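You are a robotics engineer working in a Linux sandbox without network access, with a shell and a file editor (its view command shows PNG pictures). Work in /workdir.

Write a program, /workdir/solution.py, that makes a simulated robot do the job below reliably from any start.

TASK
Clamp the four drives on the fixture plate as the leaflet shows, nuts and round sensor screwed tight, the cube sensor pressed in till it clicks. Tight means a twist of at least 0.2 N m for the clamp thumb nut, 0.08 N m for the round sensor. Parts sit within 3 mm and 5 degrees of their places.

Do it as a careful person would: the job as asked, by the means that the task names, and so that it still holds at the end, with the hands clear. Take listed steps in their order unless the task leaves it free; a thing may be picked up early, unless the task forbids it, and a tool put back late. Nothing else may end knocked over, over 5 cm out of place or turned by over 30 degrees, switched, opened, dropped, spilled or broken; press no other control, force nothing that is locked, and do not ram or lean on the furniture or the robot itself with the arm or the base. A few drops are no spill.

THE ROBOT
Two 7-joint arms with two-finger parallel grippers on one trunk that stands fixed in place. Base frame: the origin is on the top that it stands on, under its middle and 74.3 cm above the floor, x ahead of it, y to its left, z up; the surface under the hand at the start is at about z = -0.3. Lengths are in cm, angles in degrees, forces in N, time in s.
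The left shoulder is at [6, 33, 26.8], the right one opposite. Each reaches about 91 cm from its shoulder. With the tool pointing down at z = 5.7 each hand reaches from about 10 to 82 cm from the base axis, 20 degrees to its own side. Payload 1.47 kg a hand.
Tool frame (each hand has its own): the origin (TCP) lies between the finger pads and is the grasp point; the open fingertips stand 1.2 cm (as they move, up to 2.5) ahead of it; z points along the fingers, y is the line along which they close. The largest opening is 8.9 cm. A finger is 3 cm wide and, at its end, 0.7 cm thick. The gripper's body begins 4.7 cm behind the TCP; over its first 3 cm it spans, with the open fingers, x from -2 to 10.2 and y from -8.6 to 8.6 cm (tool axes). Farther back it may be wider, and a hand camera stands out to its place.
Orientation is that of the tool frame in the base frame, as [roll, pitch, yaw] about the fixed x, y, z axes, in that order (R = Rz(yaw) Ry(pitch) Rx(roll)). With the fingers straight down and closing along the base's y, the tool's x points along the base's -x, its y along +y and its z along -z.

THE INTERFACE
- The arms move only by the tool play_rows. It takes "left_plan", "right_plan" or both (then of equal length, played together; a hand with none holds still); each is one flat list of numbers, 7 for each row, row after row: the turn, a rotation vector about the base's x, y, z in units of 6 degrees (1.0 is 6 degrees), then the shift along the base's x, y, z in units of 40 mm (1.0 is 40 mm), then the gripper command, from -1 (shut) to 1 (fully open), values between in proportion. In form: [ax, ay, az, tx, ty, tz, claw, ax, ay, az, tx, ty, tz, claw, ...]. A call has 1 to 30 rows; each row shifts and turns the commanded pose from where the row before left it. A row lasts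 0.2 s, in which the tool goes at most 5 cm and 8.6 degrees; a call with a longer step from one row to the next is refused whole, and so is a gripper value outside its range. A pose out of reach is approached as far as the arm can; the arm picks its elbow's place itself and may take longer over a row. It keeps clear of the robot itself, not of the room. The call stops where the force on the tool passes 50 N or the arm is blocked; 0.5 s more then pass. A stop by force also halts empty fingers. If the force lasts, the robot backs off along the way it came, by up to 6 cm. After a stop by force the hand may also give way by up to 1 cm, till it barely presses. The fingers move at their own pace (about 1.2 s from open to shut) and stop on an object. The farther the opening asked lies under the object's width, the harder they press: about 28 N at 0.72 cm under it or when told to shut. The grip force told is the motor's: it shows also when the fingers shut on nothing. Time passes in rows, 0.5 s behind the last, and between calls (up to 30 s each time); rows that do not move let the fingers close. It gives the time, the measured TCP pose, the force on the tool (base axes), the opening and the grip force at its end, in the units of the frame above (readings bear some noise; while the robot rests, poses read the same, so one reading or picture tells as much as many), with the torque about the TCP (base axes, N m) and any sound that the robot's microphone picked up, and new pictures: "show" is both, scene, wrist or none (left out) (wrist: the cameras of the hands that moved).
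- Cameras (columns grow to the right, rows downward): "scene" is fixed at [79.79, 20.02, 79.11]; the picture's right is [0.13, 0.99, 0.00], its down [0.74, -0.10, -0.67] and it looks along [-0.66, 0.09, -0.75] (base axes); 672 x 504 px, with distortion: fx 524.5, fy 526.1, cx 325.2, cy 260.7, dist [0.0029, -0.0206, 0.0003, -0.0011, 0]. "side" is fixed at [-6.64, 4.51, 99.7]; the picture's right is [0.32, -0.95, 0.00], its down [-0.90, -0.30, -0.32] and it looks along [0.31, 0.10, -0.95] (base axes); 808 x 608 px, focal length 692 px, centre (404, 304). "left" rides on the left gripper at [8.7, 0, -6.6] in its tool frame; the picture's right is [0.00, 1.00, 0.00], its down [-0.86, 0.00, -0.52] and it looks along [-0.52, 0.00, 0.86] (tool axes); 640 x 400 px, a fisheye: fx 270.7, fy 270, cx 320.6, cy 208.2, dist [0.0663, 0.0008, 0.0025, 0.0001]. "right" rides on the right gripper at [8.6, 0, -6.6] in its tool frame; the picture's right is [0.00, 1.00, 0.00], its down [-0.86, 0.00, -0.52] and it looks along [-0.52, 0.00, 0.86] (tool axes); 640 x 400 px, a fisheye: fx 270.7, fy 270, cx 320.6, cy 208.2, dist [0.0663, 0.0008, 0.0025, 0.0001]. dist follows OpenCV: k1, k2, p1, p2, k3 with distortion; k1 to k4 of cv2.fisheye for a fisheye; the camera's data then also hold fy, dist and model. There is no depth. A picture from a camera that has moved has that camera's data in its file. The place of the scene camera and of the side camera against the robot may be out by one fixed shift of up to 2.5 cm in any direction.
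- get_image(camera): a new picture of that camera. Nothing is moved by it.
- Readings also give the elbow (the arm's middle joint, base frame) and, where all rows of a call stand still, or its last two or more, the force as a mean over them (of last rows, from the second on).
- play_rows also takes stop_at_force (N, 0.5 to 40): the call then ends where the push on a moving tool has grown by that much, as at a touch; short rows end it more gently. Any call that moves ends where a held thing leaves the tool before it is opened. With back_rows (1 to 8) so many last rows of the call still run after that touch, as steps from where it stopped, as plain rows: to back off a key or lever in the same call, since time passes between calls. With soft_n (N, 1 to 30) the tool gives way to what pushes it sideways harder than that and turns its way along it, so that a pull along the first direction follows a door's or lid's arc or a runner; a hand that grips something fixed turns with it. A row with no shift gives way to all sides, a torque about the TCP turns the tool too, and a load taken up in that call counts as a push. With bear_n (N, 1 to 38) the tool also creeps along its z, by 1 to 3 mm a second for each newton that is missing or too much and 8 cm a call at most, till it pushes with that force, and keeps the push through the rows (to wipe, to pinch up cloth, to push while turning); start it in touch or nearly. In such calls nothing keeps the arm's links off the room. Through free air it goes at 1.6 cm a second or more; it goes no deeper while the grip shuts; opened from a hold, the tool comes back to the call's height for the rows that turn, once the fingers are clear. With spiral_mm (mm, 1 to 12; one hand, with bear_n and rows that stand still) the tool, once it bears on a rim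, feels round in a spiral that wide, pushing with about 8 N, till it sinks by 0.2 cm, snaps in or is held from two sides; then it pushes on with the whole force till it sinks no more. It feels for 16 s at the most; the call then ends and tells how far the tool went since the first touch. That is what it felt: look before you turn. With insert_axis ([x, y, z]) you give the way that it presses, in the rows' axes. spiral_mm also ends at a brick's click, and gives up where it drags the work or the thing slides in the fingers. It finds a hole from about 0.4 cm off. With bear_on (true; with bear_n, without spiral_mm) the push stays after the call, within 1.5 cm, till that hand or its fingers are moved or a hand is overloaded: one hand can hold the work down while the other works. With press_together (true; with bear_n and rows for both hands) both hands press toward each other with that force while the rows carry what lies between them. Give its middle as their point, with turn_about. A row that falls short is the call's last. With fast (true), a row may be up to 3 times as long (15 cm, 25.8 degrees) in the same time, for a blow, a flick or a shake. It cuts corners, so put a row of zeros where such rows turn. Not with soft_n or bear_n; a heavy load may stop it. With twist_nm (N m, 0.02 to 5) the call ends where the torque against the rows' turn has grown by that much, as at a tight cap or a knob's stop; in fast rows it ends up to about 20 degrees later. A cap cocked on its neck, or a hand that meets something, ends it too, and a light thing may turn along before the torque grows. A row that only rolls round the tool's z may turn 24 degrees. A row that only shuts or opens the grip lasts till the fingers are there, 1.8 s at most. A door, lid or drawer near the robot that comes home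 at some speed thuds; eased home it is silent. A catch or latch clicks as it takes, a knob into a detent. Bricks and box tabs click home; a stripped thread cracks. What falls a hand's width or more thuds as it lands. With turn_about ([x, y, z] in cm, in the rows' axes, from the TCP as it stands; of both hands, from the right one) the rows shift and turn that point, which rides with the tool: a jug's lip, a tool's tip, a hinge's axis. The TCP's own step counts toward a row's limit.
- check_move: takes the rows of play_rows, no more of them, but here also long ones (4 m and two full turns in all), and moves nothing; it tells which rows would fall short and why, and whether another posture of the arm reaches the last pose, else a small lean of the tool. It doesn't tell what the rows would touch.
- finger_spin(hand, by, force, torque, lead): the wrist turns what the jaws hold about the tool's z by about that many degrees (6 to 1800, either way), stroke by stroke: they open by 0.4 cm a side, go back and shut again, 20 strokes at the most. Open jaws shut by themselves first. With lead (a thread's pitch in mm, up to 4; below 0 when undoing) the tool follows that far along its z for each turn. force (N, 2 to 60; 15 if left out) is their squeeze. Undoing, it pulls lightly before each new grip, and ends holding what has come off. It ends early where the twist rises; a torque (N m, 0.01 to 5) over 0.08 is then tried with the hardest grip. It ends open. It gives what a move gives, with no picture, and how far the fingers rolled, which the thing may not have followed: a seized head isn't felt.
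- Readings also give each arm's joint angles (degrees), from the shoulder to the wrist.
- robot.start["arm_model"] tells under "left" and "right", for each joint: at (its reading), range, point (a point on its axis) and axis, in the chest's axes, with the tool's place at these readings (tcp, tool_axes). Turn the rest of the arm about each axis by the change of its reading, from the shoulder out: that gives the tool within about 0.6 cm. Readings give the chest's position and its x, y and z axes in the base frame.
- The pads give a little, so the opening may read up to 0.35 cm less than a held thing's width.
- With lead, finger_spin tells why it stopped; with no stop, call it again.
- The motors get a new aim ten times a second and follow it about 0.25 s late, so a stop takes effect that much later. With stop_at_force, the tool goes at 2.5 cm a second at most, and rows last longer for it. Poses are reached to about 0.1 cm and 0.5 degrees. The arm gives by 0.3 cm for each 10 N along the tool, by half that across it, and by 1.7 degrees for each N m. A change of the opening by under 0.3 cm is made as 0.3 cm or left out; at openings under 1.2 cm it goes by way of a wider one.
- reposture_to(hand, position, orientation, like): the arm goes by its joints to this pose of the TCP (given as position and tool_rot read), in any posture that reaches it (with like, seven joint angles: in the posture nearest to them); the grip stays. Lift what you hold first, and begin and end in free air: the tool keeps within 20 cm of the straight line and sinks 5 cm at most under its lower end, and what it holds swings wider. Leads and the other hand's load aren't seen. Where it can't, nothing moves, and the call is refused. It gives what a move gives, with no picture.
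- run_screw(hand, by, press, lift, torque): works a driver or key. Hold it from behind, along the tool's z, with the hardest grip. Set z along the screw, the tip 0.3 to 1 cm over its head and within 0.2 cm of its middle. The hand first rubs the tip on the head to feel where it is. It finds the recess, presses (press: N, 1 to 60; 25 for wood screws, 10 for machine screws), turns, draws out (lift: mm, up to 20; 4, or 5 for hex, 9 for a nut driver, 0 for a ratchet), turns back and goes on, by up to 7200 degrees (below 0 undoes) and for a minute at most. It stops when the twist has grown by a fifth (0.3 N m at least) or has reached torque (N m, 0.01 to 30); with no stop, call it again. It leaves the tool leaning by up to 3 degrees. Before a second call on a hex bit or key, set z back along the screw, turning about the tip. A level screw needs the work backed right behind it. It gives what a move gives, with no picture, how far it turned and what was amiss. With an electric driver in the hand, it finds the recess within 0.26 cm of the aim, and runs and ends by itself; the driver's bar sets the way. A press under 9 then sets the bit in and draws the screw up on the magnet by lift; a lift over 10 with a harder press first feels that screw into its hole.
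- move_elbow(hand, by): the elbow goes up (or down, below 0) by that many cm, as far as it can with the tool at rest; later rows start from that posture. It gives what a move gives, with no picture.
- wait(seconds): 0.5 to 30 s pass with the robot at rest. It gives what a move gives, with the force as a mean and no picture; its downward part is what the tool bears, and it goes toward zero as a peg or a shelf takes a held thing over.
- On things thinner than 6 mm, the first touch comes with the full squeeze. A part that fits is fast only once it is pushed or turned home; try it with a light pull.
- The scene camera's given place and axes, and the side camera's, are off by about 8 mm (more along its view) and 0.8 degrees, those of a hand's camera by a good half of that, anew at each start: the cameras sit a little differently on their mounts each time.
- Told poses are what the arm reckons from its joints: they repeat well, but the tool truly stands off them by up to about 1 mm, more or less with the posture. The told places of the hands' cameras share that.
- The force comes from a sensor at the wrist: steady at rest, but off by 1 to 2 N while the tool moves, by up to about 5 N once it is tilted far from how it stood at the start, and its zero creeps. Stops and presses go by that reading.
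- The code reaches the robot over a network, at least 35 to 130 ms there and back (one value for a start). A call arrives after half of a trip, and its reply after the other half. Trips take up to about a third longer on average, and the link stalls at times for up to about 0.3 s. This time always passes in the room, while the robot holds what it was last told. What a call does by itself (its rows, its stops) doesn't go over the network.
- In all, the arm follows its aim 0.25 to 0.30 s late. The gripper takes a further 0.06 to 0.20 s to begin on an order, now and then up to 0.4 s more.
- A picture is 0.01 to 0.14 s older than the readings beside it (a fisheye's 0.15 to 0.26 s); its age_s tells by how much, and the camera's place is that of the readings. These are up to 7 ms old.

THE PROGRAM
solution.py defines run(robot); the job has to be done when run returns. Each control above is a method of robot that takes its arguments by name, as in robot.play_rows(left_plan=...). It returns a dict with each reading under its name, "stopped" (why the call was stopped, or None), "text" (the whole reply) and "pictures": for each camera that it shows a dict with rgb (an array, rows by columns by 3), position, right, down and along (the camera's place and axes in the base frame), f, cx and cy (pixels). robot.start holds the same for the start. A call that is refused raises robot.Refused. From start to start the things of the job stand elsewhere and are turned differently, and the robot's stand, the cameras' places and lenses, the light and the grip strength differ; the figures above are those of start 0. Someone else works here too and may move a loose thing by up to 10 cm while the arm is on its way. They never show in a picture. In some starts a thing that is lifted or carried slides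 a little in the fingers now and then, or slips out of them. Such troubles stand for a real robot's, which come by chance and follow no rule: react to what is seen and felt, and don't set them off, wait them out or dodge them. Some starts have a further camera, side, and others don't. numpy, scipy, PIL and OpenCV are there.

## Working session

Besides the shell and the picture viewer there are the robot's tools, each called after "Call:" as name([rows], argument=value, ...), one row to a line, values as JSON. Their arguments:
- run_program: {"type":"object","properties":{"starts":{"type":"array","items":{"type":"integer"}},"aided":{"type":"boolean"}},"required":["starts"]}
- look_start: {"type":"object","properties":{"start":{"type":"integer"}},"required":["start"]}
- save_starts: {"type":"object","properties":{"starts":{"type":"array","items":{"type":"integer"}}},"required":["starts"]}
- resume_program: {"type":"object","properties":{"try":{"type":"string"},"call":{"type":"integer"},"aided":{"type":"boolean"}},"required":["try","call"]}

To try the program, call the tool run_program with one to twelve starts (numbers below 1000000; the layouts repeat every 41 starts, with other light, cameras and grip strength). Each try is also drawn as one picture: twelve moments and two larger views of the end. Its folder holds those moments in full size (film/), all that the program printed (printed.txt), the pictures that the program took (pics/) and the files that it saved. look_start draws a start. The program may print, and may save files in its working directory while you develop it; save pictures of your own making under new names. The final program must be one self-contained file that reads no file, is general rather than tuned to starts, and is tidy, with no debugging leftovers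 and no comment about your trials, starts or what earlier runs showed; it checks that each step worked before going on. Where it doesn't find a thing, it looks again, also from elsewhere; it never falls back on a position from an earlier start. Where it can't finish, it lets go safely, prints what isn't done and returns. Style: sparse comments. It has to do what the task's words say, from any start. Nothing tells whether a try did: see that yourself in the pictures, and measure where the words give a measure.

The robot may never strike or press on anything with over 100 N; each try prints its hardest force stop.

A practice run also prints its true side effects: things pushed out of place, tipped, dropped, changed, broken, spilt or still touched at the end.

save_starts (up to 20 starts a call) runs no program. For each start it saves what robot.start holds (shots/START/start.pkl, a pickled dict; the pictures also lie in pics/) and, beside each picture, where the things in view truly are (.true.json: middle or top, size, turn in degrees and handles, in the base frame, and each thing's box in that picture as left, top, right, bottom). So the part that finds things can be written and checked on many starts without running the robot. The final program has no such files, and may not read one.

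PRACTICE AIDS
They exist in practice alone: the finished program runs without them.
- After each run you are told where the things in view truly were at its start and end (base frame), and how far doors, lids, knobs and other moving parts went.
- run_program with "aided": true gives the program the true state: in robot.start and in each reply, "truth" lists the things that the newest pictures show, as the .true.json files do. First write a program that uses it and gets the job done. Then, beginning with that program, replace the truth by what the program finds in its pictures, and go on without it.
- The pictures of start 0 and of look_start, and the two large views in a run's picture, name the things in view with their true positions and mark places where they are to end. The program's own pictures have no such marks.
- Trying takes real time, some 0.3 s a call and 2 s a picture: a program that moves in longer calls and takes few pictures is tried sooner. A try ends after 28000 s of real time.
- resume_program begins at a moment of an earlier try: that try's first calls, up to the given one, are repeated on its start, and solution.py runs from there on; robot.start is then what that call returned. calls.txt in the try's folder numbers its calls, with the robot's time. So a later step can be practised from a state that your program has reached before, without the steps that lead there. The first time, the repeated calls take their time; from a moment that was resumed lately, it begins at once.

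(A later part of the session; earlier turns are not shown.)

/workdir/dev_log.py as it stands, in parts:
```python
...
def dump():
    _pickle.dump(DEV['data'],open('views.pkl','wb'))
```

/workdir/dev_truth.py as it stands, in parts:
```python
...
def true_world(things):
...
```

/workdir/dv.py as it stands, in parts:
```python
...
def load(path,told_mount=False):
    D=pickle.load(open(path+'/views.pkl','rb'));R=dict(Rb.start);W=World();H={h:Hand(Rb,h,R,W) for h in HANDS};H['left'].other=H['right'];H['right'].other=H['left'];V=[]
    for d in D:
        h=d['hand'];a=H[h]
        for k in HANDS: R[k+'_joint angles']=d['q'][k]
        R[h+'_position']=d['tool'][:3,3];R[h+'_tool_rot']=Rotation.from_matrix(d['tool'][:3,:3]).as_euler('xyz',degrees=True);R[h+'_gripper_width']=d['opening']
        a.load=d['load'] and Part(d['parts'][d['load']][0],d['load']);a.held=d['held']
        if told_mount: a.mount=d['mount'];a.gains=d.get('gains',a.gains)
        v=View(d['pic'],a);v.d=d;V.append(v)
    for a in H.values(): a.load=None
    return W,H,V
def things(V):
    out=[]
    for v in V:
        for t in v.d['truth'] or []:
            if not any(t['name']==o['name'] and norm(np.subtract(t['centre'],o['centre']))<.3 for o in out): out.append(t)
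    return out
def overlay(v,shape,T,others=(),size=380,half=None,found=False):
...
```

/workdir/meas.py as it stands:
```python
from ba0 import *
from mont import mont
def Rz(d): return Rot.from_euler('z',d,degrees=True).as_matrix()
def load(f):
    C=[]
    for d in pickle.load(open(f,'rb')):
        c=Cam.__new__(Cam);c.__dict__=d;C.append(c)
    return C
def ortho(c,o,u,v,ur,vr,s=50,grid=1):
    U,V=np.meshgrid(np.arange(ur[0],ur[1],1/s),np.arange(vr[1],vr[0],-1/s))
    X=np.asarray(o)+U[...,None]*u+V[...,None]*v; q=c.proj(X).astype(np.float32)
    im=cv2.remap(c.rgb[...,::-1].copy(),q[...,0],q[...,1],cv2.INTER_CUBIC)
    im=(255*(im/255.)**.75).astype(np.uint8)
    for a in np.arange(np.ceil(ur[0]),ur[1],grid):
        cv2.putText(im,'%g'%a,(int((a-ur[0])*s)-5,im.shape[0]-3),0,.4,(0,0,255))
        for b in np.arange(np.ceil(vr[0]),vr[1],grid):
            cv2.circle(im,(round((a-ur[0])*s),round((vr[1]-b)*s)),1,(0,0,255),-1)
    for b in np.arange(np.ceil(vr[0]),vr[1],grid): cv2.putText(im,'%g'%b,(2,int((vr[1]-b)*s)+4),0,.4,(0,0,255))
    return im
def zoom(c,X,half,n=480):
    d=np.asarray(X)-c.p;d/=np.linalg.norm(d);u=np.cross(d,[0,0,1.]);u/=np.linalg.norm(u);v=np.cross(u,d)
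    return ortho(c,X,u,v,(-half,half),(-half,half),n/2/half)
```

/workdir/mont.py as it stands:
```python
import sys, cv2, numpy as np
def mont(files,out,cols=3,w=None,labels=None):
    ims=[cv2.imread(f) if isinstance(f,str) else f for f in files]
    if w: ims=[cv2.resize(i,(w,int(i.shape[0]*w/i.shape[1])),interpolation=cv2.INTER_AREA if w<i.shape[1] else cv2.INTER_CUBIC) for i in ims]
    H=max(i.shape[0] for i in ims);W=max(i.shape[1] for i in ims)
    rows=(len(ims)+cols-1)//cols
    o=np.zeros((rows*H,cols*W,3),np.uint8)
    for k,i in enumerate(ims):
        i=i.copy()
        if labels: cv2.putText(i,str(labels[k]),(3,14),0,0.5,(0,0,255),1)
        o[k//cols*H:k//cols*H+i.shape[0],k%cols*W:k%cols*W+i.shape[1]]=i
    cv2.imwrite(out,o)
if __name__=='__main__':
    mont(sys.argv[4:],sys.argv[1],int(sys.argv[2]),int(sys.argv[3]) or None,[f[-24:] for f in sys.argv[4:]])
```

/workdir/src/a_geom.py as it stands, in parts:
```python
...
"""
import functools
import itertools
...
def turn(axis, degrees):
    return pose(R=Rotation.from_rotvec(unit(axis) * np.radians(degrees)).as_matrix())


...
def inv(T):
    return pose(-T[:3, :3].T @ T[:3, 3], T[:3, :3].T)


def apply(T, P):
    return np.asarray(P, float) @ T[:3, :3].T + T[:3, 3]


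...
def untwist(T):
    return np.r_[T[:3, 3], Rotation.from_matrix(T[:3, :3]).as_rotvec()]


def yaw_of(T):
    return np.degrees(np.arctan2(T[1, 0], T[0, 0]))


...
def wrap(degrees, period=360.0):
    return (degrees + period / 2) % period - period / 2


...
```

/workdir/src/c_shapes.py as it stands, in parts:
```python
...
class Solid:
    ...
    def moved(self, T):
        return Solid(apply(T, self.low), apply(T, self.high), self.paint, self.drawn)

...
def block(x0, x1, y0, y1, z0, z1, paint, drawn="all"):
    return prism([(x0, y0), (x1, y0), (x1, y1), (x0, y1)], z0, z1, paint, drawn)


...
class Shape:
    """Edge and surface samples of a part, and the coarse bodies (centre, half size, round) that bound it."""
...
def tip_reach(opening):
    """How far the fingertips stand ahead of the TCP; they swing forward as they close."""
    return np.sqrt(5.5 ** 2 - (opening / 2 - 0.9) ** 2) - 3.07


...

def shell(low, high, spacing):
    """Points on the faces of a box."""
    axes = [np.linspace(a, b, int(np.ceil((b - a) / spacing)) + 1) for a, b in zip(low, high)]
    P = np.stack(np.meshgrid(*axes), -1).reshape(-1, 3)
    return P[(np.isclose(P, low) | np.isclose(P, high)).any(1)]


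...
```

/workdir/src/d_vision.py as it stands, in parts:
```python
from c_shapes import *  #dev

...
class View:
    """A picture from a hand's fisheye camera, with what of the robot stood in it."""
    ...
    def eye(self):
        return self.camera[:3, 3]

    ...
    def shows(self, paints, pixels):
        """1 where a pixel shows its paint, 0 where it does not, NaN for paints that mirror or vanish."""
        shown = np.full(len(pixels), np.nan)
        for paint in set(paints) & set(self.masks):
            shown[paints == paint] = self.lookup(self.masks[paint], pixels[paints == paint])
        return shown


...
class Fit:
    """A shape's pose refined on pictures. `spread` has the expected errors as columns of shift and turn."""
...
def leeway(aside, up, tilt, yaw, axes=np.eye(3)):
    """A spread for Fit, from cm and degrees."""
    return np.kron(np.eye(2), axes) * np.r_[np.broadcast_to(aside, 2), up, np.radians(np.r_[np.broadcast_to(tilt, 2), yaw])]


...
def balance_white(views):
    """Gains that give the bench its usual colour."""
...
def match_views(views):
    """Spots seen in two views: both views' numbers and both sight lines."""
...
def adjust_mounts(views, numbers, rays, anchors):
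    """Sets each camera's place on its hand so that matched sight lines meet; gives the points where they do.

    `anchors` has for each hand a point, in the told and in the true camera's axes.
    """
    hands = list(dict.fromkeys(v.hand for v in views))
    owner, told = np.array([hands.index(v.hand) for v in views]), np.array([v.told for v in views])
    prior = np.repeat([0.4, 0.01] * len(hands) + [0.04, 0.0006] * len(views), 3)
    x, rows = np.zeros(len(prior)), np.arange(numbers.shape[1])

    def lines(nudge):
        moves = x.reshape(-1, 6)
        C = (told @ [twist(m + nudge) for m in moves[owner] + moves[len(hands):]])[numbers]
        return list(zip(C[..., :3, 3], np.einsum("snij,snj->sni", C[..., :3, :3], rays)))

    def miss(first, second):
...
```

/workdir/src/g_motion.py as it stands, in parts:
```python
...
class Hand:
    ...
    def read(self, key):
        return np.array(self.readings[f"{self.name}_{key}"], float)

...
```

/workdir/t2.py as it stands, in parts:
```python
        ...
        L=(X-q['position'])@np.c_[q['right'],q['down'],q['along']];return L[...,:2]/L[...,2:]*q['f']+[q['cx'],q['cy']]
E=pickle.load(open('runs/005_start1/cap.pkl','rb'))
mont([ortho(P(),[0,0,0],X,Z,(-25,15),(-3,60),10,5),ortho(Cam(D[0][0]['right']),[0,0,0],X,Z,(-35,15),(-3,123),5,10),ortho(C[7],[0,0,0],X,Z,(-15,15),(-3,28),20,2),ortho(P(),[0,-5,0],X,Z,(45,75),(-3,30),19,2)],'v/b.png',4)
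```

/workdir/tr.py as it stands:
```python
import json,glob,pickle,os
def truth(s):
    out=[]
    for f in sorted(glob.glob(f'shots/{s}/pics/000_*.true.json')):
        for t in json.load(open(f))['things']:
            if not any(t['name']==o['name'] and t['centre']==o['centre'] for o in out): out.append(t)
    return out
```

View /workdir/v/a.png

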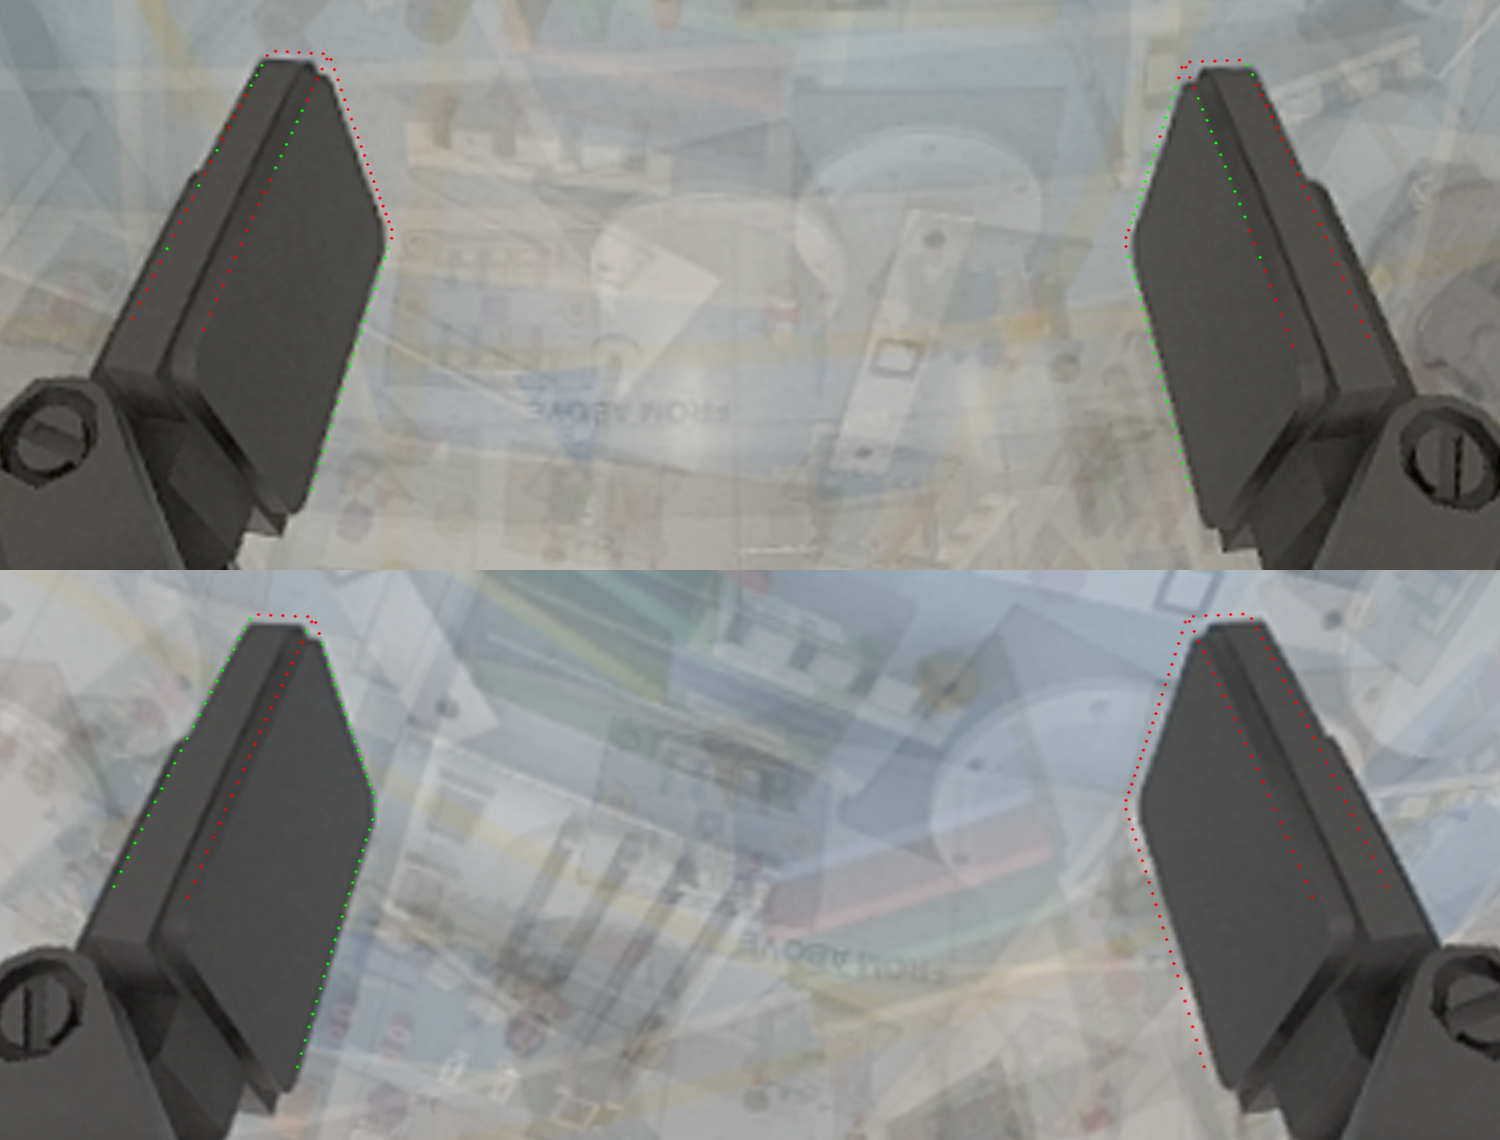

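```bash
cd /workdir && cat > t7.py <<'EOF'
from dv import *
import copy
M=pickle.load(open('mounts.pkl','rb'));S=[]
for s in [1,5,6,8,12,17,18,22,25,29,30,38]:
    W,H,V=load(f'runs/010_start{s}')
    for h in H.values():
        h.mount=M[s,h.name];VV=[v for v in V if v.hand is h];v=VV[0];h.gains=balance_white(VV);v.rgb=np.mean([v.rgb for v in VV],0);v.fingers=[];v.spheres=[np.zeros(4)];S.append(v)
def shape(w,px,pz,fx,fz,th):
    y,z=w/2,tip_reach(w)
    f=[block(-px,px,y,y+.2,z-3.2,z-pz,'dark','upper'),block(-fx,fx,y+.2,y+th,z-1.1,z-fz,'dark','upper'),block(-fx,fx,y+.2,y+1.3,z-4,z-1.1,'dark','')]
    sh=Shape(f+[s.moved(turn(Z,180)) for s in f],.1);sh.smooth[:]=True;return sh
for a in [(1.42,.13,1.5,.05,.7),(1.45,.15,1.5,.05,.7),(1.4,.1,1.5,.08,.7),(1.45,.12,1.5,.1,.7),(1.5,.12,1.5,.1,.72),(1.45,.2,1.5,.1,.7)]:
    sh=shape(8.88,*a);E=[]
    for v in S:
        f=Fit([v],sh,v.tool,leeway(.2,.3,.1,.1,v.tool[:3,:3]));E.append([*(untwist(inv(v.tool)@f.pose)*[1,1,1,57,57,57]),f.edges])
    E=np.array(E);print(a,E.mean(0),E.std(0))
print(E[:,:3].T.round(2),[v.d['opening'] for v in S])
EOF
python3 t7.py
```

```text
(1.42, 0.13, 1.5, 0.05, 0.7) [ 0.003  0.034 -0.041  0.012  0.024 -0.006  0.844] [0.046 0.024 0.066 0.036 0.01  0.034 0.018]
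(1.45, 0.15, 1.5, 0.05, 0.7) [ 0.038  0.034 -0.014  0.01   0.023 -0.005  0.84 ] [0.05  0.023 0.067 0.03  0.009 0.027 0.013]
(1.4, 0.1, 1.5, 0.08, 0.7) [ 0.003  0.034 -0.051  0.011  0.031 -0.006  0.854] [0.046 0.024 0.066 0.041 0.011 0.039 0.019]
(1.45, 0.12, 1.5, 0.1, 0.7) [ 0.038  0.034 -0.043  0.01   0.024 -0.005  0.889] [0.046 0.023 0.065 0.042 0.008 0.041 0.014]
(1.5, 0.12, 1.5, 0.1, 0.72) [ 0.051  0.034 -0.053  0.01  -0.008 -0.004  0.889] [0.047 0.023 0.064 0.04  0.007 0.039 0.012]
(1.45, 0.2, 1.5, 0.1, 0.7) [ 0.036  0.034  0.035  0.01   0.022 -0.005  0.839] [0.05  0.023 0.066 0.03  0.008 0.027 0.013]
[[ 0.02  0.03  0.08  0.11 -0.03  0.01 -0.03  0.08  0.11  0.07  0.    0.06  0.08  0.1   0.08  0.08 -0.   -0.02  0.08  0.03 -0.04 -0.06  0.01  0.03]
 [ 0.    0.07  0.04  0.02  0.03  0.04 -0.03  0.04  0.04  0.06  0.02 -0.01  0.03  0.06  0.05  0.02  0.06  0.05  0.    0.04  0.02  0.06  0.04  0.04]
 [ 0.07  0.07 -0.02  0.07 -0.05  0.18  0.04 -0.    0.02  0.03  0.09  0.08  0.06  0.13  0.07  0.   -0.05  0.02  0.1   0.1  -0.05 -0.12 -0.01 -0.01]] [8.87, 8.87, 8.88, 8.88, 8.9, 8.9, 8.87, 8.87, 8.88, 8.88, 8.89, 8.89, 8.88, 8.88, 8.88, 8.88, 8.87, 8.87, 8.88, 8.88, 8.88, 8.88, 8.89, 8.89]
```

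```bash
cd /workdir && python3 - <<'EOF'
s=open('src/d_vision.py').read()
s=s.replace("prior = np.repeat([0.4, 0.01] * len(hands) + [0.04, 0.0006] * len(views), 3)","prior = np.array([0.3, 0.3, 0.7, 0.007, 0.007, 0.007] * len(hands) + ([0.04] * 3 + [0.0006] * 3) * len(views))")
s+='''

def calibrate(views):
    """Finds both cameras' colour gains and true places; gives points of the room that the views share."""
    numbers, rays = match_views(views)
    adjust_mounts(views, numbers, rays, {})
    anchors = {}
    for hand in {v.hand for v in views}:
        own = [v for v in views if v.hand is hand]
        hand.gains = balance_white(own)
        still = copy.copy(own[-1])
        still.rgb, still.fingers = np.mean([v.rgb for v in own], 0), []
        found = Fit([still], pads_shape(hand.opening), still.tool, leeway(0.15, 0.35, 0.1, 0.1, still.tool[:3, :3]))
        if found.edges > 0.6:
            anchors[hand] = (inv(still.told) @ still.tool)[:3, 3], (inv(still.camera) @ found.pose)[:3, 3]
    return adjust_mounts(views, numbers, rays, anchors)
'''
open('src/d_vision.py','w').write(s)
s=open('src/c_shapes.py').read()
s=s.replace('''def shell(''','''def pads_shape(opening):
    """The fingertips, of which only the silhouette shows."""
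    y, z = opening / 2, tip_reach(opening)
    finger = [block(-1.42, 1.42, y, y + 0.2, z - 3.2, z - 0.15, "dark", "upper"),
              block(-1.47, 1.47, y + 0.2, y + 0.7, z - 1.1, z - 0.11, "dark", "upper"),
              block(-1.47, 1.47, y + 0.2, y + 1.3, z - 4, z - 1.1, "dark", "")]
    shape = Shape(finger + [s.moved(turn(Z, 180)) for s in finger], 0.1)
    shape.smooth[:] = True
    return shape


def shell(''')
open('src/c_shapes.py','w').write(s)
s=open('src/a_geom.py').read()
open('src/a_geom.py','w').write(s.replace('import functools','import copy\nimport functools'))
import pickle,numpy as np,os
from scipy.spatial.transform import Rotation
D=pickle.load(open('runs/005_start1/cap.pkl','rb'));O=[]
for d in D[:25]:
    h=d['hand'];r=d['read'];T=np.eye(4);T[:3,:3]=Rotation.from_euler('xyz',r[h+'_tool_rot'],degrees=True).as_matrix();T[:3,3]=r[h+'_position']
    O.append(dict(hand=h,pic=d['pic'],tool=T,opening=r[h+'_gripper_width'],q={k:r[k+'_joint angles'] for k in('left','right')},load=None,held=None,truth=None))
pickle.dump(O,open('runs/005_start1/views.pkl','wb'))
EOF
sed -i 's/from c_shapes import/from d_vision import/' src/f_world.py
cat > t8.py <<'EOF'
from dv import *
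W,H0,V0=load('runs/010_start1');calibrate(V0);TW=true_world(things(V0));P={p.name:p for p in TW.parts}
W,H,V=load('runs/005_start1');W,H9,V9=load('runs/009_start1')
for k in H: H[k].mount=H9[k].mount=H0[k].mount;H[k].gains=H9[k].gains=H0[k].gains
ims=[]
for name,VV in [('comb1',V[11:14]+[V9[38]]),('comb2',[V[24],V9[50]]),('round1',V[17:20]+V9[1:2]),('cube1',V[22:25]),('nut1',V[22:25]),('bar1',V[14:17])]:
    p=P[name];oth=[(q,q.pose) for q in TW.parts if q is not p]
    f=Fit(VV,p.shape,p.pose,leeway(.15,.15,.3,1),oth)
    print(name,(apply(f.pose,p.shape.centre)-p.centre).round(2),apply(f.pose,p.shape.corners)[:,2].min().round(2),'%.1f e%.2f p%.2f n%.0f'%(wrap(yaw_of(f.pose)-yaw_of(p.pose)),f.edges,f.paint,f.evidence))
    ims+=[overlay(v,p.shape,f.pose,oth,520,half=40 if name=='bar1' else None) for v in VV]
mont([ims[i] for i in map(int,sys.argv[1:])],'v/a.png',3)
EOF
python3 t8.py 1 2 4 6 7 8 11 15 17
```

```text
comb1 [0.01 0.03 0.09] -0.34 0.6 e0.66 p0.98 n851
comb2 [-0.01 -0.02  0.12] -0.31 -0.5 e0.56 p0.90 n329
round1 [ 0.02 -0.06  0.09] -0.34 5.9 e0.54 p0.79 n219
cube1 [-0.06 -0.09  0.07] -0.33 -33.9 e0.70 p0.82 n103
nut1 [-0.03 -0.1   0.03] -0.33 -0.0 e0.66 p0.91 n122
bar1 [ 0.01 -0.05 -0.02] -0.43 -0.0 e0.76 p0.98 n549
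```

View /workdir/v/a.png

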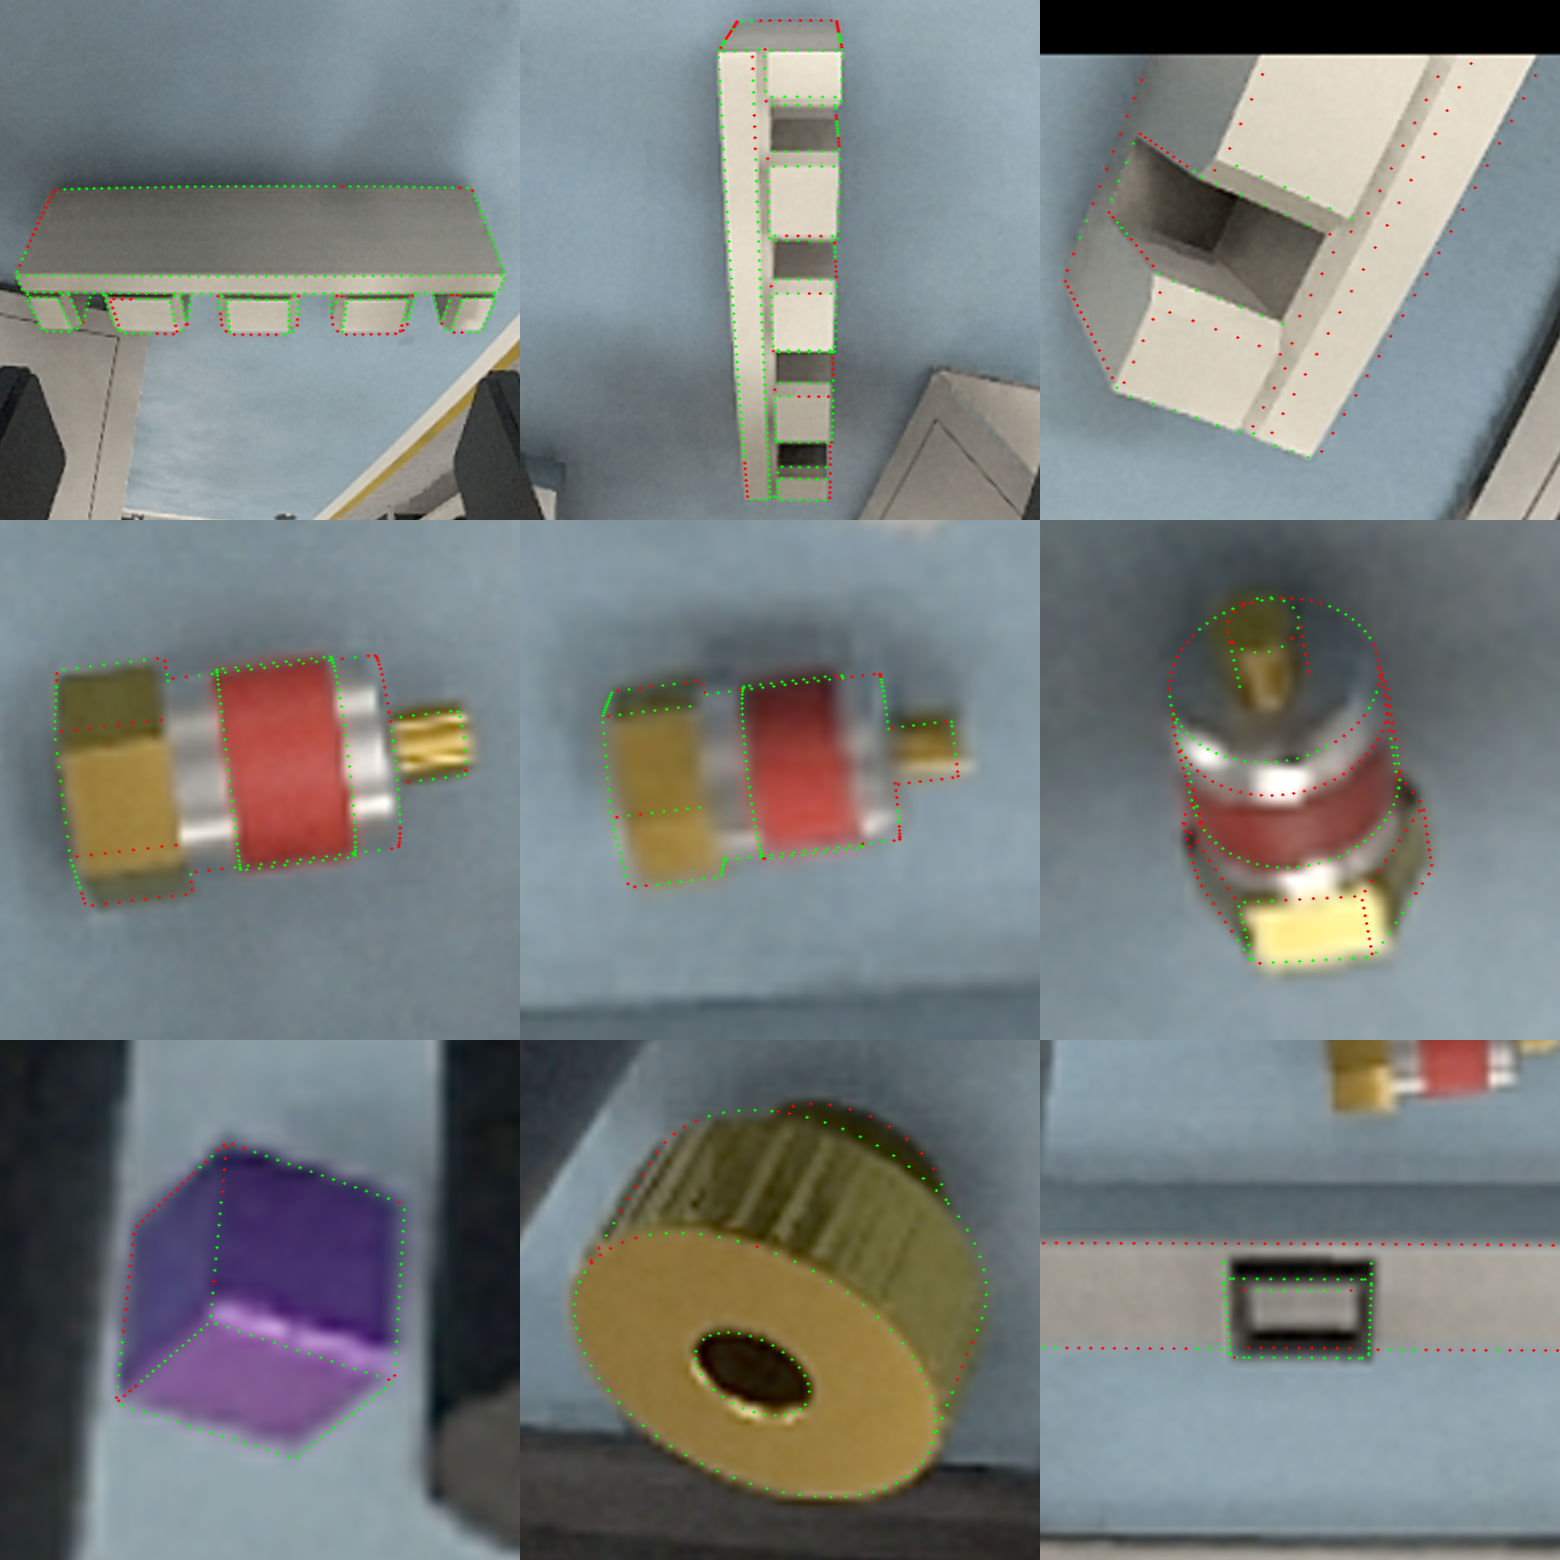

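```bash
cd /workdir && cat > t9.py <<'EOF'
from dv import *
from meas import ortho
W,H0,V0=load('runs/010_start1');calibrate(V0);TW=true_world(things(V0));P={p.name:p for p in TW.parts}
W,H9,V9=load('runs/009_start1')
for k in H9: H9[k].mount=H0[k].mount
View.proj=View.project
T=P['yellow1'].pose;ims=[ortho(V0[5],apply(T,[-.35,0,0]),T[:3,1],Z,(-7,7),(-1,8),45)]
T=P['red1'].pose;ims+=[ortho(V9[6],apply(T,[0,5,0]),T[:3,0],Z,(-7,5),(-1,8),45)]
T=P['rack1'].pose;ims+=[ortho(V9[64],apply(T,[0,0,2.4]),T[:3,0],T[:3,1],(-7,7),(-7,7),29)]
cv2.imwrite('v/a.png',np.concatenate([i[:405] for i in ims],1))
EOF
python3 t9.py
```

```text
(no output)
```

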